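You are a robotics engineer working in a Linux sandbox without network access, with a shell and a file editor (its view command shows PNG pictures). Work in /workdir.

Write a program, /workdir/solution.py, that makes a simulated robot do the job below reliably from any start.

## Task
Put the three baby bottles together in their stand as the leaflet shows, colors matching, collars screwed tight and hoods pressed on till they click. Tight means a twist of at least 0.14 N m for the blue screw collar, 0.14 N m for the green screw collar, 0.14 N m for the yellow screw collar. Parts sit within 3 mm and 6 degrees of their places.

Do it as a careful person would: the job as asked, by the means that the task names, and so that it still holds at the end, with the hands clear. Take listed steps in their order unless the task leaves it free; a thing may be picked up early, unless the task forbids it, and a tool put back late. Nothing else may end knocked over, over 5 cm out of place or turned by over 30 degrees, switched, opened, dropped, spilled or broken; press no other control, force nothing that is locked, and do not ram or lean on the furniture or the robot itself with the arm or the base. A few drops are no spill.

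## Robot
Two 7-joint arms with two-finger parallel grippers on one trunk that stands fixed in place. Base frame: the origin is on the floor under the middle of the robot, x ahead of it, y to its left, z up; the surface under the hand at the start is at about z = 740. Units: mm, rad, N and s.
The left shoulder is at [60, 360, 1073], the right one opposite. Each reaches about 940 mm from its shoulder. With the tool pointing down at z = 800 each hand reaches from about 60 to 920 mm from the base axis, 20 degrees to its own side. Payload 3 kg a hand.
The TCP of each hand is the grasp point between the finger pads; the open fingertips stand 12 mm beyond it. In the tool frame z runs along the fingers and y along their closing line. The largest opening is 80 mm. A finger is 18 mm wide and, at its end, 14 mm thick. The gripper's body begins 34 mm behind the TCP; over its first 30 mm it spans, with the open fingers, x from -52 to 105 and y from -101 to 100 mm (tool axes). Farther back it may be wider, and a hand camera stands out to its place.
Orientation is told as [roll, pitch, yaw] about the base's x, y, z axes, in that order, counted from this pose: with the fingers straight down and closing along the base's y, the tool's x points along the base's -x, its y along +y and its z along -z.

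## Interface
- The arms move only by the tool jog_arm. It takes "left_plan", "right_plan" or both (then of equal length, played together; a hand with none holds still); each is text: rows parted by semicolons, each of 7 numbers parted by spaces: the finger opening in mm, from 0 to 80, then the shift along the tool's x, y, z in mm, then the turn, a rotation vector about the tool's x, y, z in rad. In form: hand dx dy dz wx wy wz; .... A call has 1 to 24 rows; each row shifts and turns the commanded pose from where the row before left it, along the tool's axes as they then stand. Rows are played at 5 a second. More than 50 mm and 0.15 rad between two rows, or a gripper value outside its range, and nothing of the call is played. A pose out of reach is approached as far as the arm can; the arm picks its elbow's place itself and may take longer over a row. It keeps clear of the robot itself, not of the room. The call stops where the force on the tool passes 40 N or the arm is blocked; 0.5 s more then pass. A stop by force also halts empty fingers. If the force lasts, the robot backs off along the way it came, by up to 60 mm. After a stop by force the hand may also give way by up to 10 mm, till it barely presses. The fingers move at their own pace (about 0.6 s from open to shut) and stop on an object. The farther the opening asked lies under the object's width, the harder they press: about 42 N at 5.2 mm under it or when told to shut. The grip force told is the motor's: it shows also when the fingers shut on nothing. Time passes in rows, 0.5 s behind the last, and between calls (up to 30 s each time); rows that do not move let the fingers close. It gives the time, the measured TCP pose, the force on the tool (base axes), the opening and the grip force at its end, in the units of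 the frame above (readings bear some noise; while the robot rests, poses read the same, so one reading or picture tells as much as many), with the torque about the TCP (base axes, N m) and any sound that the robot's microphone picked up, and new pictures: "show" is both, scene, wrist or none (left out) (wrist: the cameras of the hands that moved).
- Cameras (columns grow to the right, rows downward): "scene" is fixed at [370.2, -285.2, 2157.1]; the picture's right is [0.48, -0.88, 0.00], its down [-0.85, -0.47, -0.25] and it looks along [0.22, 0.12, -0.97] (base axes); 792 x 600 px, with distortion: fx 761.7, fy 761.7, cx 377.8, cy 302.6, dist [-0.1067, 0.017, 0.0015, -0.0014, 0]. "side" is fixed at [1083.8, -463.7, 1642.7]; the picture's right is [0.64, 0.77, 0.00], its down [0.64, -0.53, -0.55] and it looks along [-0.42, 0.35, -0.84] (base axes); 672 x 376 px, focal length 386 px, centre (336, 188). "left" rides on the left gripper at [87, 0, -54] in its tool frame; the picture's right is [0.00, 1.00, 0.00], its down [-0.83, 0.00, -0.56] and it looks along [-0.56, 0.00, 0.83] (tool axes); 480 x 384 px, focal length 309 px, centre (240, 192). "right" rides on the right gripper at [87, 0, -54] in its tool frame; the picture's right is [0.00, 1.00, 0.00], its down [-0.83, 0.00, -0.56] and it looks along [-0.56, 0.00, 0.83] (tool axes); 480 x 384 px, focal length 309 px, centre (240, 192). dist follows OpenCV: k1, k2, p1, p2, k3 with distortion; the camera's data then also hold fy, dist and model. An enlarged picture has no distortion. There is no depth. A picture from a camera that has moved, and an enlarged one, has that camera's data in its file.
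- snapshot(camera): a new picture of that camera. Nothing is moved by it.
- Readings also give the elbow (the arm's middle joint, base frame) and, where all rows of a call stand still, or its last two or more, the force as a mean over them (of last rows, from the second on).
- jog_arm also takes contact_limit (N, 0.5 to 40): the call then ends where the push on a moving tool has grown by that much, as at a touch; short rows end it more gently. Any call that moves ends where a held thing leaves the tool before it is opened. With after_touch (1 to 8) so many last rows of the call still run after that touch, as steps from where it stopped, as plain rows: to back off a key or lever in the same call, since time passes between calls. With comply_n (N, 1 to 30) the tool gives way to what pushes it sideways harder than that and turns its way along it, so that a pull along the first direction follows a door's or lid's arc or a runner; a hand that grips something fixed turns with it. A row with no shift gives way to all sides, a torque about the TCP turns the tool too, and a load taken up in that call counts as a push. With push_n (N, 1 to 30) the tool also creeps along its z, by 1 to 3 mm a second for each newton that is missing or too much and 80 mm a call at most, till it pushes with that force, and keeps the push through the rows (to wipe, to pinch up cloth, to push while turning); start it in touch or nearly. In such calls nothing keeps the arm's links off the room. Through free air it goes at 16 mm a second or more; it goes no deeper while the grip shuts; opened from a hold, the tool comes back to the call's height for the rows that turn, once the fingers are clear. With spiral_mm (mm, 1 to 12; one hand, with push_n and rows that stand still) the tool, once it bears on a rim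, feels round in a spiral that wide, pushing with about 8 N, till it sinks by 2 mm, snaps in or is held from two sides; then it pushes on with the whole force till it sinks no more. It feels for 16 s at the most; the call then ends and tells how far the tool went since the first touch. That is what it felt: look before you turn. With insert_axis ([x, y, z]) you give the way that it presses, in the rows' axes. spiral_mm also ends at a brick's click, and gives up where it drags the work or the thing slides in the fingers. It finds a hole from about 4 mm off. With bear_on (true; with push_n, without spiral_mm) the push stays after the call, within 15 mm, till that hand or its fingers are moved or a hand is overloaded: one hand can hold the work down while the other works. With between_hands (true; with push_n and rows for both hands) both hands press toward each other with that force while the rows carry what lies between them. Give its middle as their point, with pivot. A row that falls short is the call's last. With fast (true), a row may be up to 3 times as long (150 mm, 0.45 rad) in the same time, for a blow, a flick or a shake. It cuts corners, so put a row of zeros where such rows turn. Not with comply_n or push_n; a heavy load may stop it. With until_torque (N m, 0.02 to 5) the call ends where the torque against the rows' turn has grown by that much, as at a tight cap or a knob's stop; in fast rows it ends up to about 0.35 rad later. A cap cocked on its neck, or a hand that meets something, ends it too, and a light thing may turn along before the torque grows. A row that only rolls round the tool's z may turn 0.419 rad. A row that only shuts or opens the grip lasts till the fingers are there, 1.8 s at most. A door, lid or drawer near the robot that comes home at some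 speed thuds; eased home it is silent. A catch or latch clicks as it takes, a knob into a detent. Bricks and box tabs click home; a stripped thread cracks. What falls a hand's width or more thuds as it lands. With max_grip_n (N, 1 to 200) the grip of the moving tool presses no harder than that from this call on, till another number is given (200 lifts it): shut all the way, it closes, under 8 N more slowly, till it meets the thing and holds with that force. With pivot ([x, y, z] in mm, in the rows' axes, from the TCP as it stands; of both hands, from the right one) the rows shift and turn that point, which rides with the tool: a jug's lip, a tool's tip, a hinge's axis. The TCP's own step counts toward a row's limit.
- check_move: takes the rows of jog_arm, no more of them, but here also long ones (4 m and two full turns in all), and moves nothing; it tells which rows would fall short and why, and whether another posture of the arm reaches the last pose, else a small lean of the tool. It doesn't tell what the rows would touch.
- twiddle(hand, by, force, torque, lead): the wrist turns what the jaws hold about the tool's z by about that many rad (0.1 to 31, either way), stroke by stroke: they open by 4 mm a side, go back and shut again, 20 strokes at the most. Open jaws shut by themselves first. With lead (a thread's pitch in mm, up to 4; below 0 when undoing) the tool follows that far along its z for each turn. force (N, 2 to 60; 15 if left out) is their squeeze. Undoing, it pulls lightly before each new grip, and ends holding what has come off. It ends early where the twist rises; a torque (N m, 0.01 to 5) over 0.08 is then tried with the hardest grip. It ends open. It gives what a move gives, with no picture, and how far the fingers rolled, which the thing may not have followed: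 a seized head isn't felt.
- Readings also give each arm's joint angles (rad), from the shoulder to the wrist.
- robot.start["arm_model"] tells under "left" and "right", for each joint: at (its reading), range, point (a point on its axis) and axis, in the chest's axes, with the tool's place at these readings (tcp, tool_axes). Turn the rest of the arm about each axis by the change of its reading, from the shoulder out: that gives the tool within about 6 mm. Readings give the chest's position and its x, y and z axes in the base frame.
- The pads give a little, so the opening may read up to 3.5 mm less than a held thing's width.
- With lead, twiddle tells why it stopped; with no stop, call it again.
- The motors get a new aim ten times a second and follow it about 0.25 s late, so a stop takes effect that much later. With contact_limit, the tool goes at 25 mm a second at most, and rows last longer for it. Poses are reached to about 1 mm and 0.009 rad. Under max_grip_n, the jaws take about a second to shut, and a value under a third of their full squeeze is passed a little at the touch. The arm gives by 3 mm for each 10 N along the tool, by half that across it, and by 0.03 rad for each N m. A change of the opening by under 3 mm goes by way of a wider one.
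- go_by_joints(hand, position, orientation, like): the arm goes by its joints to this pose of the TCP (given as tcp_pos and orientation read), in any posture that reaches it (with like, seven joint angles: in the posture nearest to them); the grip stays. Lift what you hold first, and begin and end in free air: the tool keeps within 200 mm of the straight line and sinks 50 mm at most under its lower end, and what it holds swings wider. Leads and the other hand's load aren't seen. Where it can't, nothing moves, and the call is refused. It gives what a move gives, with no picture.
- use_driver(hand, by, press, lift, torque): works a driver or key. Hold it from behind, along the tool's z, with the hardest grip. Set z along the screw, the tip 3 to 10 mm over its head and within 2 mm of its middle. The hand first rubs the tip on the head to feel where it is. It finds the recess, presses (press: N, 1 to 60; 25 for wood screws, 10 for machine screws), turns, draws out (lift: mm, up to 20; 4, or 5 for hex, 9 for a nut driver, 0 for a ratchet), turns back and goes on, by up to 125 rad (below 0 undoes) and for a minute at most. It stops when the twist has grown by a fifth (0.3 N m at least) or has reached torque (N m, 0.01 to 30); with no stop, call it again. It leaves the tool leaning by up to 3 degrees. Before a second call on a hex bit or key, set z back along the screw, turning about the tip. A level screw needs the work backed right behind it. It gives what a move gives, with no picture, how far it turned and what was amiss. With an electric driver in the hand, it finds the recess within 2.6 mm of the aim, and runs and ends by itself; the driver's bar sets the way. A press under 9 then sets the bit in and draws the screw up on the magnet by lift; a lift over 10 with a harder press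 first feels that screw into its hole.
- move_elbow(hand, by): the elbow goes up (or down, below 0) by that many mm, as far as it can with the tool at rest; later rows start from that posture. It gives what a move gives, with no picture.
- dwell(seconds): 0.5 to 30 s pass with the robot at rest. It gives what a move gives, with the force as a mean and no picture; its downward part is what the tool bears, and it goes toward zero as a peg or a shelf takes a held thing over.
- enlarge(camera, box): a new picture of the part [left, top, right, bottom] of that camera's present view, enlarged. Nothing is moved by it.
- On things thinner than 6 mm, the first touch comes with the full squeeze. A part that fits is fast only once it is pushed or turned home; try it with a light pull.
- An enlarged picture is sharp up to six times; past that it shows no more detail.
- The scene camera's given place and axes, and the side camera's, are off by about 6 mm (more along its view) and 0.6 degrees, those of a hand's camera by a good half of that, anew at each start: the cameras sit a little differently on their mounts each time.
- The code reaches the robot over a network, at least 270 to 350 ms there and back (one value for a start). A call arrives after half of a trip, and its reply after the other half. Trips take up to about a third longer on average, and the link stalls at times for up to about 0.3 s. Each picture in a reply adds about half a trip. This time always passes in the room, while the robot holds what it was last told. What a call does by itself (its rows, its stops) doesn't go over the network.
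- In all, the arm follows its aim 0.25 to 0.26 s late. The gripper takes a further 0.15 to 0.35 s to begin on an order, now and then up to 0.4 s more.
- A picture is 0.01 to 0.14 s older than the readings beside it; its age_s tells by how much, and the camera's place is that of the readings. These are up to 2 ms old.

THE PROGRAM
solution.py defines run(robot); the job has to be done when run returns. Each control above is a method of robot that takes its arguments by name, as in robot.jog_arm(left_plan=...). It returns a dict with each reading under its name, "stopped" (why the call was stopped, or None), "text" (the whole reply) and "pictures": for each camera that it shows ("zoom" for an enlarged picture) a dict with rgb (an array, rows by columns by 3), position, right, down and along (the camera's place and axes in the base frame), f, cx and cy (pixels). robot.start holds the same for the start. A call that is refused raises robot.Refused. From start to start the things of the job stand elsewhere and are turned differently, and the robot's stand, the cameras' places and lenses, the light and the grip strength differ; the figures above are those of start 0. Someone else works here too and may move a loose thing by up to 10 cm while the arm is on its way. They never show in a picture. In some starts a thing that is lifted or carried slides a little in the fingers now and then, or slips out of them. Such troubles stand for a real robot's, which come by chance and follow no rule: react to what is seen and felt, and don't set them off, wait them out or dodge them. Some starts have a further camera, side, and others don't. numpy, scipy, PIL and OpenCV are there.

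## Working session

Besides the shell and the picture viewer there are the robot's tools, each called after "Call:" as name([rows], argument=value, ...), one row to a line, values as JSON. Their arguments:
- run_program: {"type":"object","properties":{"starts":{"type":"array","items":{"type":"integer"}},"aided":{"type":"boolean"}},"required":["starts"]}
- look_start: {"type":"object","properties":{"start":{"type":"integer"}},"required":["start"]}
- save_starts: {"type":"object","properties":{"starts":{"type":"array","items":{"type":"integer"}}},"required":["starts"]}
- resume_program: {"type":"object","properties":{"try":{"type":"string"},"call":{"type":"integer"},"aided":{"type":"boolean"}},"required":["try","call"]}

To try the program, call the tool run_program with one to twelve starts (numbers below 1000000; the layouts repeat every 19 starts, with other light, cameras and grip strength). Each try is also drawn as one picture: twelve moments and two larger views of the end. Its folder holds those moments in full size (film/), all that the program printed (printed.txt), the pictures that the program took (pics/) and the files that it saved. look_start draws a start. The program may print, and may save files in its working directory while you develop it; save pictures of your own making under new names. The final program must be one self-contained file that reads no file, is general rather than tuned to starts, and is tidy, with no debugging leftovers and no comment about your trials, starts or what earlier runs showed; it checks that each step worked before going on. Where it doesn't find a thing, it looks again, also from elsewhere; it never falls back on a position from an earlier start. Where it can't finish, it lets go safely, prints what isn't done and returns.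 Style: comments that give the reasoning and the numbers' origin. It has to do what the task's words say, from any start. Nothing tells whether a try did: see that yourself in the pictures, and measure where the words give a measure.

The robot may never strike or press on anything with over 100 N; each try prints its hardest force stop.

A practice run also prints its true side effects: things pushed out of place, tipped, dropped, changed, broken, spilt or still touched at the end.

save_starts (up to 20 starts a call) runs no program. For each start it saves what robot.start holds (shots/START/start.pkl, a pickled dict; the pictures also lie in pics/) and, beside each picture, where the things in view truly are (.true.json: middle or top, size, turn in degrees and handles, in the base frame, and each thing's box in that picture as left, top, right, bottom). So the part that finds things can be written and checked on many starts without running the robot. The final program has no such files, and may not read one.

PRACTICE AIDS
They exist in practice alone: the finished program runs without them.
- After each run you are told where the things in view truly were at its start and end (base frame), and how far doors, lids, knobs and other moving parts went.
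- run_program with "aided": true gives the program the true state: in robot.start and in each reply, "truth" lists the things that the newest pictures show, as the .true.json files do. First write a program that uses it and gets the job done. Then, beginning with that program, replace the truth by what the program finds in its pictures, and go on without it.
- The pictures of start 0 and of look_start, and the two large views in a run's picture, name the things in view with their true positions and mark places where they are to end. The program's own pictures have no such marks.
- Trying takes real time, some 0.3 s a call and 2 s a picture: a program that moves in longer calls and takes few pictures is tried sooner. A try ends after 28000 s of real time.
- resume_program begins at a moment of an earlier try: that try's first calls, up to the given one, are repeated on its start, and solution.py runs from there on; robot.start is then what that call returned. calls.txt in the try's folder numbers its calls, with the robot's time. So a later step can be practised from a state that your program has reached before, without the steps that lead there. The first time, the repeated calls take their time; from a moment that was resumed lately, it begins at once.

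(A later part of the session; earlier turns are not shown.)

```bash
cd /workdir; ls; wc -l src/* src_v1/*; cat src/00_head.py src/10_things.py
```

```text
__pycache__
dev
pics
runs
shots
solution.py
src
src_v1
start0
    61 src/00_head.py
   132 src/10_things.py
   387 src/20_vision.py
   221 src/30_arm.py
   241 src/40_plan.py
   187 src/50_table.py
   496 src/60_job.py
    52 src_v1/00_head.py
   102 src_v1/10_things.py
   310 src_v1/20_vision.py
   186 src_v1/30_arm.py
   157 src_v1/40_plan.py
   187 src_v1/50_table.py
   496 src_v1/60_job.py
  3215 total
"""Put three baby bottles together in their stand.

The leaflet's order is kept: bottles into the rings of their colour, nipples
onto the necks, collars screwed on, hoods pressed on. Every part is a turned
body of one colour, so it is found and measured by fitting its known outline
to the colour edges in the hand cameras' pictures.

Units are mm, rad and N, in the base frame unless a name says otherwise.
"""
import copy
import itertools
from dataclasses import dataclass, replace

import cv2
import numpy as np
from scipy.ndimage import map_coordinates
from scipy.spatial.transform import Rotation

TABLE = 740.0
UP = np.array([0.0, 0.0, 1.0])
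COLOURS = ("blue", "green", "yellow")


class Trouble(Exception):
    """A step did not go as planned; the caller may try it afresh."""


def unit(vector):
    return vector / np.linalg.norm(vector)


def turn(rotation_vector):
    return cv2.Rodrigues(np.asarray(rotation_vector, float))[0]


def turn_between(a, b):
    """The smallest rotation that takes the unit vector a to b."""
    axis = np.array([a[1] * b[2] - a[2] * b[1], a[2] * b[0] - a[0] * b[2], a[0] * b[1] - a[1] * b[0]])
    sine = np.linalg.norm(axis)
    if sine < 1e-9:
        return np.eye(3) if a @ b > 0 else turn(np.pi * unit(np.cross(a, [0.6, 0.8, 0.0])))
    return turn(axis / sine * np.arctan2(sine, a @ b))


def lean_between(a, b):
    """That rotation as a rotation vector."""
    return Rotation.from_matrix(turn_between(a, b)).as_rotvec()


def heading(angle):
    return np.array([np.cos(angle), np.sin(angle), 0.0])


def gap(a, b):
    """The level distance between two points."""
    return float(np.hypot(a[0] - b[0], a[1] - b[1]))


def wrap(angle):
    return (angle + np.pi) % (2 * np.pi) - np.pi


# --------------------------------------------------------------------------
# The things
# --------------------------------------------------------------------------

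def circles(profile, count=48):
    """Points on the circles (radius, height) of a turned body."""
    angle = np.linspace(0, 2 * np.pi, count, endpoint=False)
    return np.vstack([np.c_[r * np.cos(angle), r * np.sin(angle), np.full(count, z)]
                      for r, z in profile])


class Shape:
    """A turned body, as measured in close-up pictures.

    `coloured` lists its coloured convex pieces, `clear` those of no colour, and
    `bore` the circles of a hole that one can look through. `crisp` is the share
    of its outline that shows as an edge of its colour.
    """

    def __init__(self, radius, height, coloured, clear=(), bore=(), crisp=1.0):
        self.radius, self.height, self.crisp = radius, height, crisp
        self.pieces = [circles(piece) for piece in coloured]
        self.clear = [circles(piece) for piece in clear]
        self.surface = np.vstack(self.pieces + self.clear)
        self.bore = [circles([circle]) for circle in bore]
        heights = [z for piece in coloured for _, z in piece]
        self.coloured_middle = (min(heights) + max(heights)) / 2


SHAPES = {
    "base": Shape(28, 6, [[(28, 0), (28, 6)]]),    # twelve of these cover the stand's 236 x 84 mm base
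    "ring": Shape(29.6, 22, [[(29.6, 0), (29.6, 22)]], bore=[(26.5, 0), (26.5, 22)]),
    "bottle": Shape(24.5, 108, [[(25, 25), (25, 55)]], bore=[(25, 25), (25, 55)],
                    clear=[[(22, 0), (24.5, 4), (24.5, 86), (18.5, 96)], [(18.5, 96), (18.5, 108)]]),
    "nipple": Shape(17, 42, [[(12.6, 0), (12.6, 6)], [(16.8, 6), (16.8, 8.4)],
                             [(13.3, 8.4), (13.3, 17), (11.2, 24), (5.8, 29.5)],
                             [(5.2, 29.5), (5.7, 37.5), (3.8, 41)]]),
    "collar": Shape(24, 16, [[(23.8, 0), (23.8, 10.5)], [(19.9, 10.5), (19.9, 16)]],
                    bore=[(14, 16), (19, 0)]),
    # The hood's gloss pales its flanks, so its colour fades out, or ends 1 mm short of them.
    "hood": Shape(24.5, 44, [[(24.4, 0), (24.2, 3)], [(22.9, 3), (22.4, 26), (20.2, 34.5), (15, 41.7)]], crisp=0.75),
}


@dataclass(eq=False)
class Thing:
    """A part or a ring: `foot` is the middle of its underside, `axis` points to its top."""
    kind: str
    colour: str
    foot: np.ndarray
    axis: np.ndarray = None
    lost: bool = False    # it is somewhere else, or may have tumbled

    def __post_init__(self):
        self.shape = SHAPES[self.kind]
        self.axis = UP if self.axis is None else self.axis

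    def __str__(self):
        return self.kind if self.kind == "nipple" else f"{self.colour} {self.kind}"

    def place(self, points):
        """Points of the thing's own frame in the base frame."""
        if self.axis[2] == 1:
            return self.foot + points
        return self.foot + points @ turn_between(UP, self.axis).T

    def at(self, height):
        return self.foot + height * self.axis

    @property
    def middle(self):
        return self.at(self.shape.height / 2)

    @property
    def tilt(self):
        return float(np.arccos(np.clip(self.axis[2], -1, 1)))

    @property
    def stands(self):
        return self.axis[2] == 1 and self.foot[2] == TABLE

    @property
    def top(self):
        return max(self.foot[2], self.at(self.shape.height)[2]) + self.shape.radius * np.hypot(*self.axis[:2])

    @property
    def bottom(self):
        return self.place(self.shape.surface)[:, 2].min()

    @property
    def footprint(self):
        """The radius of an upright post about its middle that contains it."""
        return np.hypot(self.shape.radius + self.shape.height / 2 * abs(self.axis[2]) * np.hypot(*self.axis[:2]),
                        self.shape.height / 2 * (1 - self.axis[2] ** 2))

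    def hides(self, eye, points):
        """Which of the points lie behind it, taken as a slightly slimmer cylinder (a bottle without its neck)."""
        start, rays = eye - self.foot, points - eye
        height, climbs = start @ self.axis, rays @ self.axis
        ends = np.array([[0], [min(self.shape.height, 90)]])
        enter, leave = np.sort(np.clip((ends - height) / (climbs + 1e-9), 0, 1), axis=0)
        start, rays = start - height * self.axis, rays - climbs[:, None] * self.axis
        nearest = np.clip(-(rays @ start) / (np.sum(rays * rays, axis=1) + 1e-9), enter, leave)
        return (enter < leave) & (np.linalg.norm(start + nearest[:, None] * rays, axis=1) < self.shape.radius - 1.5)

    def moved(self, shift, tip=(0, 0, 0), about=None):
        """A copy, tipped by a rotation vector about a point and then shifted."""
        rotation, about = turn(tip), self.foot if about is None else about
        return replace(self, foot=about + rotation @ (self.foot - about) + shift, axis=rotation @ self.axis)


@dataclass
class Leaflet:
    """The leaflet, an A3 sheet that leans back on a prop, as an obstacle."""
    middle: np.ndarray    # of its front edge on the table
    facing: float         # the direction in which it leans away

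    WIDTH, HEIGHT, DEPTH, LEAN = 420, 265, 193, 0.47

    def clearance(self, points):
        x, y, z = np.moveaxis(points - self.middle, -1, 0)
        behind = x * np.cos(self.facing) + y * np.sin(self.facing)
        aside = y * np.cos(self.facing) - x * np.sin(self.facing)
        before_sheet = z * np.sin(self.LEAN) - behind * np.cos(self.LEAN)
        # The prop's feet stand out 15 mm at the sides.
        return np.max([before_sheet, np.abs(aside) - self.WIDTH / 2 - 15, z - self.HEIGHT,
                       behind - self.DEPTH], axis=0)

    def hides(self, view, point):
        return self.clearance(np.linspace(view.position, point, 100)).min() < 0
```

```bash
cd /workdir; cat src/20_vision.py
```

```text
# --------------------------------------------------------------------------
# Seeing
# --------------------------------------------------------------------------

# The paints' RGB relative to the grey table's, read off pictures.
PAINT = {"blue": (0.61, 1, 1.46), "green": (0.58, 1, 0.59),
         "yellow": (1.28, 1, 0.32), "amber": (1.31, 1, 0.63)}
# Two colour differences that are zero for every grey, in light or shade.
CHROMA = np.array([[1, -1, 0], [0.5, 0.5, -1]], np.float32)


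class View:
    """A picture and the camera that took it."""

    def __init__(self, picture):
        self.rgb = np.asarray(picture["rgb"], np.float32)
        self.size = np.array(self.rgb.shape[1::-1])
        self.position = np.array(picture["position"], float)
        self.axes = np.array([picture[name] for name in ("right", "down", "along")], float)
        self.focal = np.array([picture["f"], picture.get("fy", picture["f"])], float)
        self.centre = np.array([picture["cx"], picture["cy"]], float)
        self.distortion = np.array(picture.get("dist", np.zeros(5)), float)
        self.signal, self.mask, self.grey = {}, {}, None
        self.known = []    # the things whose places were known when it was taken

    def corrected(self, error):
        """The same view with the camera shifted and turned, in its own axes, by error[:3] and error[3:]."""
        view = copy.copy(self)
        view.position = self.position + error[:3] @ self.axes
        view.axes = turn(error[3:]) @ self.axes
        return view

    def project(self, points):
        local = (points - self.position) @ self.axes.T
        flat = local[..., :2] / np.maximum(local[..., 2:], 1.0)
        if self.distortion.any():
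            k1, k2, p1, p2, k3 = self.distortion
            x, y = flat[..., 0], flat[..., 1]
            rr = x * x + y * y
            radial = 1 + rr * (k1 + rr * (k2 + rr * k3))
            flat = np.stack([x * radial + 2 * p1 * x * y + p2 * (rr + 2 * x * x),
                             y * radial + 2 * p2 * x * y + p1 * (rr + 2 * y * y)], -1)
        return flat * self.focal + self.centre

    def on_level(self, pixel, height):
        """Where the ray through a pixel meets a level plane; None if it runs too flat."""
        flat = ((np.asarray(pixel, float) - self.centre) / self.focal).reshape(1, 1, 2)
        ray = np.append(cv2.undistortPoints(flat, np.eye(3), self.distortion), 1) @ self.axes
        if ray[2] > -0.2 or height >= self.position[2]:
            return None
        return self.position + ray * (height - self.position[2]) / ray[2]

    def scale(self, point):
        """Pixels per mm at a point."""
        return self.focal[0] / max((point - self.position) @ self.axes[2], 20.0)

    def shows(self, pixels, border=2):
        return np.all((pixels >= border) & (pixels < self.size - 1 - border), axis=-1)

    def before(self, thing):
        """The known things that may hide this one; a ring is too low and open to."""
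        return [other for other in self.known
                if other.kind != "ring" and (other.kind, other.colour) != (thing.kind, thing.colour)]

    def table_colour(self):
        """The median colour over the middle of the work area, which is mostly bare table."""
        x, y = np.meshgrid(np.arange(620, 860, 6), np.arange(-450, 451, 6))
        pixels = self.project(np.c_[x.ravel(), y.ravel(), np.full(x.size, TABLE)])
        column, row = pixels[self.shows(pixels)].astype(int).T
        return np.median(self.rgb[row, column], axis=0)

    def sort_colours(self, table_colour):
        """Work out, for each paint, how much of it each pixel has (signal) and which pixels are of it (mask)."""
        rgb = cv2.GaussianBlur(self.rgb, (0, 0), 0.7) / table_colour.astype(np.float32)
        self.grey = rgb.mean(axis=2)
        chroma = rgb @ CHROMA.T
        strength = np.linalg.norm(chroma, axis=2) + 1e-6
        # The paints' saturation is 0.6 to 1; half of that cuts blurred edges in the middle and
        # leaves out what shimmers through a bottle. The offset quiets the grain in deep shade.
        vivid = strength / (self.grey + 0.05) > 0.28
        for name, paint in PAINT.items():
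            self.signal[name] = chroma @ unit(CHROMA @ np.float32(paint))
            self.mask[name] = vivid & (self.signal[name] > np.cos(0.5) * strength)
        # Yellow and amber share their hue, but yellow has less than half as much blue as green.
        # Its blurred fringe is as pale as amber, so it takes in two pixels around it.
        deep = self.mask["yellow"] & (rgb[..., 2] + 0.04 < 0.48 * (rgb[..., 1] + 0.04))
        deep = cv2.morphologyEx(deep.astype(np.uint8), cv2.MORPH_OPEN, np.ones((2, 2), np.uint8))
        near_deep = cv2.dilate(deep, np.ones((5, 5), np.uint8)) > 0
        self.mask["yellow"] &= near_deep
        self.mask["amber"] &= ~near_deep


class Outline:
    """The convex outline that some points have in a picture."""

    def __init__(self, points, pixels):
        order = cv2.convexHull(pixels.astype(np.float32), returnPoints=False)[:, 0]
        self.points, self.pixels = points[order], pixels[order]
        side = np.roll(self.pixels, -1, axis=0) - self.pixels
        self.lengths = np.linalg.norm(side, axis=1) + 1e-9
        self.normals = np.c_[side[:, 1], -side[:, 0]] / self.lengths[:, None]

    def outside(self, pixels):
        """How far pixels lie outside (below 0: inside)."""
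        return (pixels @ self.normals.T - np.sum(self.pixels * self.normals, axis=1)).max(axis=1)

    def samples(self):
        """Points of the body and outward normals, some three pixels apart along the outline."""
        run = np.r_[0, np.cumsum(self.lengths)]
        where = np.linspace(0, run[-1], int(np.clip(run[-1] / 3, 12, 120)), endpoint=False)
        side = np.searchsorted(run, where, side="right") - 1
        share = ((where - run[side]) / self.lengths[side])[:, None]
        following = np.roll(self.points, -1, axis=0)
        return self.points[side] * (1 - share) + following[side] * share, self.normals[side]

    def drawn(self, low, high):
        """Which pixels of the box from `low` to `high` lie inside."""
        corners = np.int32(np.clip(self.pixels - low, -5000, 5000) * 16)
        return cv2.fillConvexPoly(np.zeros((high - low)[::-1], np.uint8), corners, 1, shift=4) > 0


def outlines(view, thing):
    """The outlines of a thing's coloured pieces, and those whose common part is cut out of them."""
    bore = thing.shape.bore
    if thing.shape.clear:
        # The band's inside pales behind the clear plastic, so it is open at the end that faces the camera.
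        height = (view.position - thing.foot) @ thing.axis
        bore = bore[:1] if height < bore[0][0, 2] else bore[1:] if height > bore[1][0, 2] else []
    return [[Outline(points, view.project(thing.place(points))) for points in group]
            for group in (thing.shape.pieces, bore)]


def contour(view, thing):
    """Points (in the thing's frame) where its colour should end, and the way out of it in the picture."""
    pieces, holes = outlines(view, thing)
    points, normals = [], []
    for outline in pieces + holes:
        point, normal = outline.samples()
        pixels = view.project(thing.place(point))
        keep = view.shows(pixels)
        if outline in pieces:
            for other in pieces:
                keep &= other.outside(pixels) > -0.3
            if holes:
                keep &= np.max([hole.outside(pixels) for hole in holes], axis=0) > 2
        else:
            normal = -normal
            keep &= np.min([piece.outside(pixels) for piece in pieces], axis=0) < -2
            for other in holes:
                keep &= other.outside(pixels) < 0.3
        points.append(point[keep])
        normals.append(normal[keep])
    points, normals = np.vstack(points), np.vstack(normals)
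    placed, keep = thing.place(points), np.ones(len(points), bool)
    for other in view.before(thing):
        keep &= ~other.hides(view.position, placed)
    return points[keep], normals[keep]


def sample(image, pixels, order=1):
    return map_coordinates(image, [pixels[..., 1], pixels[..., 0]], order=order, mode="nearest")


def find_edges(view, thing, reach):
    """Search `reach` mm to both sides of the contour for where the thing's colour really ends.

    Gives the contour points with an edge, their normals, the edges' pixels and
    the number of points that were tried.
    """
    points, normals = contour(view, thing)
    pixels = view.project(thing.place(points))
    span = max(reach * view.scale(thing.at(thing.shape.coloured_middle)), 2.0)
    steps = np.arange(-span - 1, span + 1.01, 0.5)
    lines = pixels[:, None] + steps[:, None] * normals[:, None]
    ahead = normals[:, None]
    signal, mask = view.signal[thing.colour], view.mask[thing.colour].view(np.uint8)
    fall = sample(signal, lines - ahead) - sample(signal, lines + ahead)
    # Shading makes steps inside a colour too; an edge has the paint behind it and none before it.
    is_edge = (sample(mask, lines - 2 * ahead, 0) > 0) & (sample(mask, lines + 3 * ahead, 0) == 0)
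    best = np.argmax((fall * is_edge)[:, 1:-1], axis=1) + 1
    index = np.arange(len(points))
    before, peak, after = (fall[index, best + k] for k in (-1, 0, 1))
    found = is_edge[index, best] & (peak > 0.02) & (peak >= before) & (peak >= after)
    offset = steps[best] + 0.25 * (before - after) / np.minimum(before - 2 * peak + after, -1e-6)
    return points[found], normals[found], (pixels + offset[:, None] * normals)[found], len(points)


def fit(model, spread, reaches=(6, 3, 1.5)):
    """Find the numbers x for which model(x), a list of (view, thing), fits the colour edges best.

    `spread` tells how far from zero each number is expected to lie. Also gives,
    for each pair, the share of its contour that lies on an edge.
    """
    spread = np.asarray(spread, float)
    x = np.zeros(len(spread))
    for reach in reaches:
        edges = [find_edges(view, thing, reach) for view, thing in model(x)]

        def misses(x):
            return [np.sum((view.project(thing.place(points)) - pixels) * normals, axis=1)
                    for (view, thing), (points, normals, pixels, _) in zip(model(x), edges)]

        start = np.concatenate(misses(x))
        slopes = np.stack([(np.concatenate(misses(x + step)) - start) * 100
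                           for step in np.diag(spread / 100)], axis=1)
        step, weights = np.zeros(len(x)), np.ones(len(start))
        for _ in range(8):
            # Neighbouring edges err together, so each counts as if it were good to two pixels.
            weighted = slopes.T * weights / 2.0 ** 2
            step = -np.linalg.solve(weighted @ slopes + np.eye(len(x)), weighted @ start + x / spread)
            miss = np.abs(start + slopes @ step)
            usual = max(1.5 * np.median(miss), 0.5) if len(miss) else 1.0
            weights = 1 / (1 + (miss / usual) ** 2) ** 2
        x = x + step * spread
    shares = [np.sum(np.abs(miss) < max(1.0, view.scale(thing.foot))) / max(tried * thing.shape.crisp, 20)
              for miss, (view, thing), (*_, tried) in zip(misses(x), model(x), edges)]
    return x, np.minimum(shares, 1)


def overlap(view, thing):
    """How well the thing's drawn shape and its colour's pixels there agree, from 0 to 1."""
    pieces, holes = outlines(view, thing)
    corners = np.vstack([piece.pixels for piece in pieces])
    if view.shows(corners).mean() < 0.75:
        return 0.0
    halo = max(4 * view.scale(thing.foot), 3)
    low = np.maximum(corners.min(axis=0) - halo, 0).astype(int)
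    high = np.minimum(corners.max(axis=0) + halo + 1, view.size).astype(int)
    body = np.any([piece.drawn(low, high) for piece in pieces], axis=0)
    telling = cv2.distanceTransform(np.uint8(~body), cv2.DIST_L2, 3) < halo
    if holes:
        body &= ~np.all([hole.drawn(low, high) for hole in holes], axis=0)
    rim = thing.place(np.vstack([piece.points for piece in pieces]))
    for other in view.before(thing):
        if other.hides(view.position, rim).any():
            telling &= ~Outline(other.shape.surface, view.project(other.place(other.shape.surface))).drawn(low, high)
    seen = view.mask[thing.colour][low[1]:high[1], low[0]:high[0]]
    # With less than half of it in view, the picture tells that much less.
    return np.sum(body & seen & telling) / max(np.sum((body | seen) & telling), np.sum(body) / 2, 1)


def settle(view, thing, reaches=(6, 3, 1.5)):
    """Slide a standing thing over its level onto its edges; gives it and the share that fits."""
    x, shares = fit(lambda x: [(view, thing.moved([*x, 0]))], [20, 20], reaches)
    return thing.moved([*x, 0]), shares[0]


def blobs(view, mask):
    """The middles of a mask's patches; a long patch may be two things and gives its ends too."""
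    count, labels, stats, middles = cv2.connectedComponentsWithStats(mask.view(np.uint8))
    for index in range(1, count):
        point = view.on_level(middles[index], TABLE + 20)
        if point is None or not in_work_area(point):
            continue
        # Parts show 400 to 3500 square mm of their paint.
        area = stats[index, cv2.CC_STAT_AREA] / view.scale(point) ** 2
        if 120 < area < 12000:
            yield middles[index]
            pixels = np.argwhere(labels == index)[:, ::-1] - middles[index]
            variance, directions = np.linalg.eigh(np.cov(pixels.T))
            if area > 1200 and variance[1] > 2 * variance[0]:
                yield from (middles[index] + side * np.sqrt(variance[1]) * directions[:, 1] for side in (-1, 1))


def in_work_area(point):
    """Ahead of the robot and within the 940 mm that an arm reaches, with some to spare."""
    return point[0] > 400 and np.hypot(point[0] - 60, abs(point[1]) - 360) < 1000


def detect(view, kind, colour):
    """All places where an upright thing of this kind and colour fits the picture, and how well.

    A thing in plain view scores over 0.5, another kind of thing in its place under 0.4.
    """
    level = TABLE + SHAPES["base"].height if kind == "ring" else TABLE
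    found = []
    for pixel in blobs(view, view.mask[colour]):
        middle = view.on_level(pixel, level + SHAPES[kind].coloured_middle)
        if middle is None:
            continue
        if kind == "bottle":
            # Only the near side of the band shows, and its middle lies 19 mm before the axis.
            middle[:2] += 19 * unit(middle[:2] - view.position[:2])
        thing, share = settle(view, Thing(kind, colour, np.array([*middle[:2], level])), (10, 4, 2))
        score = share * overlap(view, thing) if share > 0.5 else 0
        if score > 0.45:
            found.append((thing, score))
    return found


def strays(view, colour):
    """The mask of the pixels of one colour that belong to no known thing."""
    claimed = np.zeros(view.size[::-1], bool)
    for thing in view.known:
        if thing.colour == colour and (thing.middle - view.position) @ view.axes[2] > 40:
            for piece in outlines(view, thing)[0]:
                claimed |= piece.drawn(np.zeros(2, int), view.size)
    return view.mask[colour] & (cv2.dilate(np.uint8(claimed), np.ones((7, 7), np.uint8)) == 0)


def clear_edges(view, thing):
    """How plainly the outline of a bottle's clear body shows as steps of brightness, from 0 to 1."""
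    steps = []
    for piece in thing.shape.clear:
        points, normals = Outline(piece, view.project(thing.place(piece))).samples()
        pixels = view.project(thing.place(points))
        # The outline is placed by the short band, so its far ends may be a few pixels off.
        lines = sample(view.grey, pixels[:, None] + np.arange(-4, 5)[:, None] * normals[:, None])
        steps.append(np.minimum(np.abs(lines[:, 3:] - lines[:, :-3]).max(axis=1) / 0.15, 1) * view.shows(pixels))
    return np.concatenate(steps).mean()


def locate(views, part, near, leaflet):
    """Find a part near a point, however it lies, in pictures from several sides; gives it and how well it fits."""
    steps = np.arange(-120, 121, 5)
    grid = np.stack(np.meshgrid(near[0] + steps, near[1] + steps, TABLE + np.arange(8, 170, 5)), -1).reshape(-1, 3)
    if leaflet:
        grid = grid[leaflet.clearance(grid) > 8]
    # Its colour's middle is where the lines of sight through the stray patches meet.
    votes = sum(np.sqrt(sample(cv2.GaussianBlur(np.float32(strays(view, part.colour)), (0, 0), 16 * view.scale(near)),
                               view.project(grid))) * view.shows(view.project(grid)) for view in views)
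    middle = grid[np.argmax(votes)]

    def agreement(thing):
        sunk = TABLE - 2 - thing.place(np.vstack(thing.shape.pieces))[:, 2].min()
        return np.mean([overlap(view, thing) for view in views]) - 0.03 * max(sunk, 0)

    def refined(thing):
        across = turn_between(UP, thing.axis)[:, :2]

        def model(x):
            moved = thing.moved(x[:3], across @ x[3:], middle)
            return [(view, moved) for view in views]

        x, shares = fit(model, [10, 10, 10, 0.4, 0.4], (10, 7, 5, 3, 2, 1.5))
        return model(x)[0][1], shares.mean() * agreement(model(x)[0][1])

    axes = [np.cos(tilt) * UP + np.sin(tilt) * heading(angle) for tilt in np.linspace(0, np.pi, 7)
            for angle in np.linspace(0, 2 * np.pi, max(int(14 * np.sin(tilt)), 1), endpoint=False)]
    guesses = [Thing(part.kind, part.colour, middle - part.shape.coloured_middle * axis, axis) for axis in axes]
    guesses.sort(key=lambda guess: -sum(overlap(view, guess) for view in views))
    thing, score = max(map(refined, guesses[:12] + [guess for guess in guesses[12:] if abs(guess.axis[2]) > 0.99]),
                       key=lambda result: result[1])
    if thing.shape.clear:
        # The band looks the same either way round; only the clear body tells where the neck is.
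        flipped = replace(thing, foot=thing.at(2 * thing.shape.coloured_middle), axis=-thing.axis)
        thing = max(thing, flipped, key=lambda bottle: np.mean([clear_edges(view, bottle) for view in views])
                    - 0.03 * max(TABLE - 4 - bottle.bottom, 0))
    return thing, score


def find_leaflet(views):
    """Find the leaflet's front edge: 420 mm of white with bare table before it. None if there is none.

    The pictures are laid flat onto the table and averaged. That keeps the edge,
    which lies on the table, and fades the white bottles and arms, which each
    picture casts elsewhere.
    """
    cell, half, centre = 4.0, 170, np.array([900.0, 0.0, TABLE])
    steps = (np.arange(2 * half + 1) - half) * cell
    grid = centre + np.stack([*np.meshgrid(steps, steps), np.zeros((len(steps),) * 2)], axis=-1)
    total, count = np.zeros((2, *grid.shape[:2]), np.float32)
    for view in views:
        pixels = view.project(grid)
        grey = sample(view.grey, pixels)
        telling = view.shows(pixels) & (grey > 0.55)    # darker than that are the fingers
        total += telling * np.clip((grey - 1.3) / 0.2, -1, 1)    # paper is 1.5 to 2 times as bright as the table
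        count += telling
    white = total / np.maximum(count, 1)
    best, leaflet = 1.2, None
    for facing in np.radians(np.arange(-60, 61, 1.5)):
        turned = cv2.warpAffine(white, cv2.getRotationMatrix2D((half, half), np.degrees(facing), 1), white.shape)
        strips = cv2.blur(turned, (5, int(Leaflet.WIDTH / cell)))
        # The sheet goes on for far behind its edge, unlike the stand's white base,
        # and has table to both sides of it, unlike the wall.
        score = 0.7 * np.roll(strips, -3, 1) + 0.3 * np.roll(strips, -26, 1) - np.roll(strips, 3, 1)
        patches = np.roll(cv2.blur(turned, (5, 12)), -3, 1)
        score -= 0.5 * np.maximum(np.roll(patches, 62, 0), np.roll(patches, -62, 0))
        # It is put up to be read, so it stands ahead of the robot.
        score[np.hypot(*np.meshgrid(1.8 * steps, steps)) > 450] = 0
        row, column = np.unravel_index(np.argmax(score), score.shape)
        if score[row, column] > best:
            best = score[row, column]
            leaflet = Leaflet(centre + turn(facing * UP) @ [steps[column], steps[row], 0], facing)
    return leaflet
```

```bash
cd /workdir; cat src/30_arm.py
```

```text
# --------------------------------------------------------------------------
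# Moving
# --------------------------------------------------------------------------

TOOL_DOWN = np.diag([-1.0, 1.0, -1.0])
GIVE = 0.55    # mm that the commanded pose lies deeper than the tool for each newton of push
TOUCH = 4      # N; well over the 1.5 N that the force reading wanders
EMPTY = 4      # mm; fingers shut farther than this hold nothing, as no part is thinner than 10 mm


@dataclass
class Pose:
    """A pose of the tool: turned by `yaw` while it points down, then tipped by the rotation vector `lean`."""
    position: np.ndarray
    yaw: float
    lean: np.ndarray

    @classmethod
    def tilted(cls, position, yaw, tilt=0.0):
        """Tipped about the closing line, so the pads stay upright; above 0 the camera's side goes down."""
        return cls(np.array(position, float), yaw, tilt * heading(yaw - np.pi / 2))

    @property
    def axes(self):
        return turn(self.lean) @ turn(self.yaw * UP) @ TOOL_DOWN

    def shifted(self, shift):
        return replace(self, position=self.position + shift)

    def at_height(self, height):
        return replace(self, position=np.array([*self.position[:2], height]))

    def drawn_back(self, distance):
        return self.shifted(-distance * self.axes[:, 2])

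    def towards(self, other, share):
        return Pose(self.position + share * (other.position - self.position),
                    self.yaw + share * (other.yaw - self.yaw), self.lean + share * (other.lean - self.lean))

    def twist_to(self, other):
        return abs(other.yaw - self.yaw) + np.linalg.norm(other.lean - self.lean)

    def carry(self, thing):
        """A thing given in the tool's frame, in the base frame."""
        return replace(thing, foot=self.position + self.axes @ thing.foot, axis=self.axes @ thing.axis)

    def take(self, thing):
        """A thing given in the base frame, in the tool's frame."""
        return replace(thing, foot=(thing.foot - self.position) @ self.axes, axis=thing.axis @ self.axes)


class Arm:
    """One arm with its hand and camera."""

    # From the arm's model: the lengths from shoulder to elbow and on to the wrist.
    UPPER_ARM, FOREARM = 326.5, 392.5

    def __init__(self, robot, side):
        self.robot, self.side = robot, side
        self.sign = 1 if side == "left" else -1
        self.shoulder = np.array([60.0, 360.0 * self.sign, 1073.0])
        self.camera_error = np.zeros(6)
        self.table_colour = None
        self.held = None    # the thing between the fingers, in the tool's frame
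        self.heard = ""
        self.read(robot.start)
        self.opening = min(self.width, 80.0)

    # ---- what the arm can do

    def bearing(self, point):
        return np.arctan2(point[1] - self.shoulder[1], point[0] - self.shoulder[0])

    def middle_yaw(self, point):
        """The yaw at which the last joint is in the middle of its +-2.87 rad."""
        return self.bearing(point) - self.sign * np.pi / 4

    def wrist(self, pose):
        """By the arm's model it lies 207 mm behind the TCP, and 88 mm off the tool's axis toward the shoulder."""
        along = pose.axes[:, 2]
        flange = pose.position - 207 * along
        inward = self.shoulder - flange
        return flange + 88 * unit(inward - (inward @ along) * along)

    def reserve(self, pose):
        """How much farther the arm could stretch at this pose."""
        return self.UPPER_ARM + self.FOREARM - np.linalg.norm(self.wrist(pose) - self.shoulder)

    def highest_elbow(self, wrist):
        """Where the elbow is when it is raised: the middle of the circle it can swing on, and the way up from there."""
        distance = min(np.linalg.norm(wrist - self.shoulder), self.UPPER_ARM + self.FOREARM - 0.1)
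        line = unit(wrist - self.shoulder)
        along = (distance ** 2 + self.UPPER_ARM ** 2 - self.FOREARM ** 2) / (2 * distance)
        return self.shoulder + along * line, np.sqrt(self.UPPER_ARM ** 2 - along ** 2) * unit(UP - line[2] * line)

    def pose_of(self, position, axes):
        lean = lean_between(-UP, axes[:, 2])
        level = turn(lean).T @ axes @ TOOL_DOWN
        middle = self.middle_yaw(position)
        return Pose(np.array(position, float), middle + wrap(np.arctan2(level[1, 0], level[0, 0]) - middle), lean)

    # ---- readings

    def read(self, reply, as_planned=False):
        self.heard += " ".join(line for line in reply["text"].splitlines() if line.startswith("heard"))
        self.force = np.array(reply.get(f"{self.side}_mean force", reply[f"{self.side}_contact_force"]), float)
        self.width = reply[f"{self.side}_width"]
        self.elbow = np.array(reply[f"{self.side}_elbow"], float)
        axes = Rotation.from_euler("xyz", reply[f"{self.side}_orientation"]).as_matrix() @ TOOL_DOWN
        self.pose = self.pose_of(reply[f"{self.side}_tcp_pos"], axes)
        # Rows start from the commanded pose, which isn't told. Counting the rows gives it best, since the
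        # joints' play keeps the tool up to 3 mm from it; after a stop or a push only the readings tell.
        self.push = self.force[2] if self.force[2] > 2 else 0.0
        felt = self.pose.shifted(-GIVE * self.push * UP)
        if not as_planned or np.linalg.norm(self.aim.position - felt.position) > 6 or self.aim.twist_to(felt) > 0.05:
            self.aim = felt

    def look(self):
        view = View(self.robot.snapshot(camera=self.side)["pictures"][self.side])
        if self.table_colour is None:
            self.table_colour = view.table_colour()
        view.sort_colours(self.table_colour)
        return view.corrected(self.camera_error)

    # ---- moves

    def play(self, poses, opening=None, **options):
        """Play one row for each pose; gives why the arm was stopped, or None."""
        self.opening = float(np.clip(self.opening if opening is None else opening, 0, 80))
        for first in range(0, len(poses), 24):
            rows, before = [], self.aim
            for pose in poses[first:first + 24]:
                axes = self.aim.axes
                row = [self.opening, *((pose.position - self.aim.position) @ axes),
                       *Rotation.from_matrix(axes.T @ pose.axes).as_rotvec()]
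                rows.append(" ".join(f"{value:.5f}" for value in row))
                self.aim = pose
            try:
                reply = self.robot.jog_arm(**{f"{self.side}_plan": "; ".join(rows)}, **options)
            except self.robot.Refused as refusal:
                self.aim = before
                raise Trouble(f"the {self.side} arm refused a move ({refusal})") from refusal
            stopped = reply["stopped"]
            self.read(reply, as_planned=not stopped and "push_n" not in options)
            if self.held and (self.width < EMPTY or "left the tool" in (stopped or "")):
                raise Trouble(f"the {self.held} slipped in the {self.side} hand")
            if stopped:
                return stopped
        return None

    def path(self, corners, stride, twist=0.14):
        """Poses in straight lines through the corners. The arm follows late, so it rests for a row at sharp ones."""
        poses, last, direction = [], self.aim, np.zeros(3)
        for corner in corners:
            leg = corner.position - last.position
            rows = max(np.linalg.norm(leg) / stride, last.twist_to(corner) / twist)
            if rows > 1e-3:
                if leg @ direction < 0.7 * np.linalg.norm(leg) * np.linalg.norm(direction):
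                    poses.append(last)
                count = int(np.ceil(rows))
                poses += [last.towards(corner, (k + 1) / count) for k in range(count)]
                last, direction = corner, leg
        return poses + [last, last]

    def move(self, corners, opening=None, stride=48):
        """Move through free air; with a part at half the speed, so it doesn't fly far if it slips."""
        stopped = self.play(self.path(corners, min(stride, 25) if self.held else stride), opening)
        if stopped:
            raise Trouble(f"the {self.side} arm was {stopped}")
        goal = corners[-1]
        if np.linalg.norm(self.pose.position - goal.position) > 10 or self.pose.twist_to(goal) > 0.07:
            raise Trouble(f"the {self.side} arm fell short of its goal")

    def raise_elbow(self):
        """The elbow creeps sideways from move to move; left alone, the forearm would come down among the parts."""
        middle, upward = self.highest_elbow(self.wrist(self.pose))
        if unit(self.elbow - middle) @ unit(upward) < np.cos(0.5):
            try:
                self.read(self.robot.move_elbow(hand=self.side, by=float((middle + upward - self.elbow)[2] + 5)), True)
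            except self.robot.Refused:
                print(f"The {self.side} elbow can't be raised here.")

    def roll(self, yaw):
        """Turn an upright hand on the spot, which the robot allows to go three times as fast."""
        if self.play(self.path([replace(self.aim, yaw=yaw)], 1, 0.4)):
            raise Trouble(f"the {self.side} hand was stopped as it turned")

    def feel(self, goal, limit=TOUCH, stride=10):
        """Move slowly until the push has grown by `limit`; tells whether it touched something."""
        stopped = self.play(self.path([goal], stride), contact_limit=limit)
        if stopped and "force" not in stopped:
            raise Trouble(f"the {self.side} arm was {stopped}")
        return bool(stopped)

    def descend(self, offset, goal, clear, exact):
        """Bring the tool's point `offset` down to `goal`; tells whether something was touched on the way.

        The joints' play stays on one side as long as the arm keeps going down, so the aim
        is corrected in steps on the way, to be within `exact` mm at `clear` mm over the goal.
        """
        def miss(height):
            return goal + height * UP - self.pose.position - self.pose.axes @ offset

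        for step, height in enumerate((clear + 14, clear + 8, clear + 3)):
            if step > 0 and np.linalg.norm(miss(height)[:2]) < exact:
                break
            if self.feel(self.aim.shifted(miss(height))):
                return True
        return self.feel(self.aim.shifted(miss(0)), stride=3)

    def grip(self, opening, force=200):
        self.play([self.aim], opening, max_grip_n=force)

    def release(self, opening):
        """Take the push off first, so the hand doesn't drop when it opens."""
        self.held = None
        if self.push:
            self.play([self.aim.shifted(GIVE * (self.push - 1) * UP)] * 2)
        self.grip(opening)
```

```bash
cd /workdir; cat src/40_plan.py
```

```text
# --------------------------------------------------------------------------
# Planning
# --------------------------------------------------------------------------

@dataclass
class Handling:
    height: float        # of the TCP over the part's foot
    width: float         # that the part has there
    seat: float          # height of its foot over the table when it has been put in its place
    low_grip: float = 0  # where a fallen one is taken, to leave its top free for the other hand


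# The fingertips stand 12 mm beyond the TCP and the palm 34 mm behind it. The bottle is taken
# just under its shoulder, the nipple just over its flange, the collar by its ribbed band and the
# hood so high that the palm passes over the hoods beside it.
HANDLING = {
    "ring": Handling(15, 59, 6),
    "bottle": Handling(85, 49, 6, 40),
    "nipple": Handling(23, 26.5, 108, 4),
    "collar": Handling(15, 47.5, 110, 5),
    "hood": Handling(26, 47.5, 114.5, 4),
}
SPARE_OPENING = 14    # 7 mm a side


def opening_for(kind):
    return HANDLING[kind].width + SPARE_OPENING


def box_points(x, y, z, spacing):
    """Points on the surface of a box with these ranges."""
    ranges = [np.linspace(*span, int(np.ceil((span[1] - span[0]) / spacing)) + 1) for span in (x, y, z)]
    points = np.array(list(itertools.product(*ranges)))
    return points[np.any([np.isin(points[:, k], span) for k, span in enumerate((x, y, z))], axis=0)]


# The hand in the tool's frame, from the task's figures and from pictures of it:
# the body, which widens toward the back, the box at its one side and the camera at the other.
HAND_BODY = np.vstack([box_points((-22, 22), (-102, 102), (-46, -34), 12),
                       box_points((-31, 31), (-102, 102), (-130, -58), 26),
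                       box_points((-56, -32), (-18, 18), (-88, -44), 15),
                       box_points((30, 110), (-18, 18), (-110, -44), 17)])
# A finger is 14 mm thick at its tip and 26 mm at the palm.
FINGER = np.array([(x * half, y * thick, z)
                   for z, half, thick in ((12, 9, 14), (0, 9.5, 17), (-17, 10, 21.5), (-34, 11, 26))
                   for x in (-1, 0, 1) for y in (0, 0.5, 1)])


def hand_points(pose, opening):
    finger = FINGER + [0, opening / 2, 0]
    return pose.position + np.vstack([finger, finger * [1, -1, 1], HAND_BODY]) @ pose.axes.T


def clears_table(points):
    """The table's height is known well, so the hand's points may come nearer to it than to other things."""
    return points[:, 2].min() >= TABLE + 1 and points[-len(HAND_BODY):, 2].min() >= TABLE + 6


class Obstacles:
    """Things as upright posts, and the leaflet.

    None of them overhangs, so a hand that is clear somewhere is clear all the way up from there.
    """

    def __init__(self, things, leaflet):
        self.leaflet = leaflet
        # A lying bottle is too long for one post, so it is a row of balls.
        posts = [(*thing.at(height)[:2], 30, thing.at(height)[2] + 30) for thing in things
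                 if thing.kind == "bottle" and thing.tilt > 0.1 for height in (10, 32, 54, 76, 98)]
        posts += [(*thing.middle[:2], thing.footprint, thing.top) for thing in things
                  if thing.kind != "bottle" or thing.tilt <= 0.1]
        self.posts = np.array(posts).reshape(-1, 4)

    def clearance(self, points):
        """Each point's distance from the nearest obstacle."""
        middle = points.mean(axis=0)
        span = np.linalg.norm(points[:, :2] - middle[:2], axis=1).max()
        x, y, radius, top = self.posts[np.linalg.norm(self.posts[:, :2] - middle[:2], axis=1) < span + 100].T
        beside = np.hypot(points[:, :1] - x, points[:, 1:2] - y) - radius
        nearest = np.maximum(beside, points[:, 2:] - top).min(axis=1, initial=100)
        return np.minimum(nearest, self.leaflet.clearance(points)) if self.leaflet else nearest

    def room(self, arm, pose, opening, held=None):
        """The least distance of the hand, the forearm and a held thing from the obstacles."""
        points = hand_points(pose, opening)
        if not clears_table(points):
            return 0.0
        # The wrist and the forearm are some 110 mm thick, and bulge out by 130 mm along the wrist's hinge.
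        wrist, along = arm.wrist(pose), pose.axes[:, 2]
        inward = unit(sum(arm.highest_elbow(wrist)) - wrist)
        hinge = unit(np.cross(inward, along))
        balls = np.array([wrist + back * inward + aside * hinge for back in (0, 50, 100, 150, 200)
                          for aside in (-78, -39, 0, 39, 78)] + [pose.position - back * along for back in (150, 200)])
        room = min(self.clearance(points).min(), self.clearance(balls).min() - 54, balls[:, 2].min() - TABLE - 54)
        if held:
            rims = circles([(held.shape.radius, share * held.shape.height) for share in (0, 0.33, 0.67, 1)], 12)
            rims = pose.carry(held).place(rims)
            room = min(room, self.clearance(rims).min())
        return room


LEAST_ROOM = 5         # twice what the joints' play and a thing's measured place add up to
AMPLE_ROOM = 14
LEAST_RESERVE = 6      # what the arm's model is good to
AMPLE_RESERVE = 16     # with less the elbow is nearly straight, and swings far for a small step
HOVER = 70             # from this far over a grip, the camera has the part in the middle of its picture
# A tilted hand reaches up to 90 mm farther, and leans away from what stands beside a part.
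TILTS = (0.0, 0.15, -0.15, 0.3, -0.3, 0.4, -0.4, 0.48, -0.48, 0.56, -0.56, 0.7, -0.7)


@dataclass
class Grip:
    """A way for one arm to take or put down a part."""
    arm: Arm
    pose: Pose
    opening: float
    cost: float = 0.0
    tilt: float = 0.0
    square: bool = True    # the fingers close straight across the part's axis


def finger_depth(tilt):
    """How far under the TCP a tilted finger's corner is."""
    return 12 * np.cos(tilt) + 9 * abs(np.sin(tilt))


def grip_pose(thing, yaw, tilt=0.0):
    """The pose that takes an upright thing; a tilted finger's corner goes no lower than an upright one's tip."""
    return Pose.tilted(thing.foot + (HANDLING[thing.kind].height + finger_depth(tilt) - 12) * UP, yaw, tilt)


def placing(held, foot, yaw):
    """The pose, at this yaw, that rests the held thing on `foot`, as nearly upright as the table lets the hand tilt."""
    level = Pose.tilted(np.zeros(3), yaw)
    lean = lean_between(level.axes @ held.axis, UP)
    needed = np.linalg.norm(lean) + 1e-9
    for tilt in (min(needed, 0.75), min(needed, 0.42), 0):
        pose = replace(level, lean=lean * tilt / needed)
        thing = pose.carry(held)
        pose = pose.shifted(foot - [*thing.middle[:2], thing.bottom])
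        if clears_table(hand_points(pose, 0)):
            break
    return pose


def yaws(arm, point):
    """The yaws that keep the last joint 0.3 rad from its ends."""
    return arm.middle_yaw(point) + np.linspace(-2.55, 2.55, 35)


def reaches(arm, pose, reserve=LEAST_RESERVE):
    return min(arm.reserve(pose), arm.reserve(pose.shifted(HOVER * UP))) >= reserve


def best_of(grips, obstacles):
    """The least awkward of the grips that are within reach and leave room; None if there is none.

    Little room counts most; besides, the camera is best kept on the robot's side, away from the leaflet.
    """
    def rated(grip):
        cost = (grip.cost + 10 * abs(grip.tilt) + 0.5 * max(AMPLE_RESERVE - grip.arm.reserve(grip.pose), 0)
                + 1.5 * abs(grip.pose.yaw - grip.arm.bearing(grip.pose.position)))
        return replace(grip, cost=cost)

    best = None
    for grip in sorted(map(rated, grips), key=lambda grip: grip.cost):
        if best and best.cost <= grip.cost:
            break
        if reaches(grip.arm, grip.pose):
            room = obstacles.room(grip.arm, grip.pose, grip.opening)
            grip.cost += max(AMPLE_ROOM - room, 0)
            if room >= LEAST_ROOM and (best is None or grip.cost < best.cost):
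                best = grip
    return best


def upright_grips(arms, thing, tilts=(0.0,)):
    return [Grip(arm, grip_pose(thing, yaw, tilt), opening_for(thing.kind), tilt=tilt)
            for arm in arms if gap(arm.shoulder, thing.foot) < 940 for tilt in tilts for yaw in yaws(arm, thing.foot)]


def resting_grips(arm, held, foot):
    return [Grip(arm, placing(held, foot, yaw), opening_for(held.kind)) for yaw in yaws(arm, foot)]


def fallen_grips(arms, part):
    """Grips from above on a part that lies or leans.

    Cheapest are those from which the other hand can take it over: square, near its foot, and with the
    camera over that end. Any other only serves to bring it out into the open.
    """
    shape, handling = part.shape, HANDLING[part.kind]
    spots = [(handling.low_grip if part.tilt > 1.2 else handling.height, 0)]
    spots += [(share * shape.height, 25) for share in ((0.15, 0.55, 0.75, 0.93) if part.kind == "bottle" else (0.5,))]
    on_its_side = np.hypot(*part.axis[:2]) > 0.35
    toward_top = np.arctan2(part.axis[1], part.axis[0])
    for arm, (height, cost) in itertools.product(arms, spots):
        middle = arm.middle_yaw(part.foot)
        for askew in np.arange(-15, 17) * np.pi / 16:
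            yaw = middle + wrap(toward_top + askew - middle)
            across = abs(np.sin(askew)) if on_its_side else 0
            # The fingers turn a part that is slightly askew straight as they shut.
            square = across < 0.25
            opening = 2 * shape.radius + shape.height * across + SPARE_OPENING
            if abs(yaw - middle) > 2.7 or not (square or cost and part.kind != "bottle"):
                continue
            extra = 20 * across + 25 * (on_its_side and abs(askew) > 0.3 and not cost)
            for tilt in TILTS[::1 if cost else 99] + (() if cost else (0.15, -0.15, 0.3, -0.3)):
                point = part.at(height)
                # The fingertips stay off the table, and the palm off the part.
                point[2] = max(point[2], TABLE + finger_depth(tilt) + 2.5, min(part.top, point[2] + 40) - 28)
                yield Grip(arm, Pose.tilted(point, yaw, tilt), min(opening, 80), cost + extra, tilt, square)


def route(arm, goal, obstacles):
    """The corners of a way to the goal: a straight line as seen from above, over one hump.

    A held part stays as low as it safely can, so it doesn't fall far if it slips.
    """
    start = arm.aim
    count = 2 + int(max(gap(start.position, goal.position) / 24, start.twist_to(goal) / 0.14))
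    poses = [start.towards(goal, k / count) for k in range(count + 1)]
    heights = []
    for pose in poses:
        height = min(start.position[2], goal.position[2]) if arm.held else pose.position[2]
        while (obstacles.room(arm, pose.at_height(height), arm.opening, arm.held) < 12
               or arm.held and pose.at_height(height).carry(arm.held).bottom < TABLE + 12):
            height += 6
            if height > TABLE + 420:
                raise Trouble(f"there is no free way for the {arm.side} arm")
        heights.append(height)
    # Each height is reached one step early and kept one step longer.
    rising = np.maximum.accumulate([start.position[2], *heights, heights[-1]])[2:]
    falling = np.maximum.accumulate([goal.position[2], *heights[::-1], heights[0]])[:1:-1]
    corners = [pose.at_height(height) for pose, height in zip(poses, np.minimum(rising, falling))]
    corners[0] = start.at_height(max(corners[0].position[2], start.position[2]))
    # Corners on a straight stretch would only slow the arm down.
    bends = np.abs(np.diff([corner.position[2] for corner in corners], 2)) > 0.01
    return [corners[0], *itertools.compress(corners[1:-1], bends), corners[-1], goal]
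```

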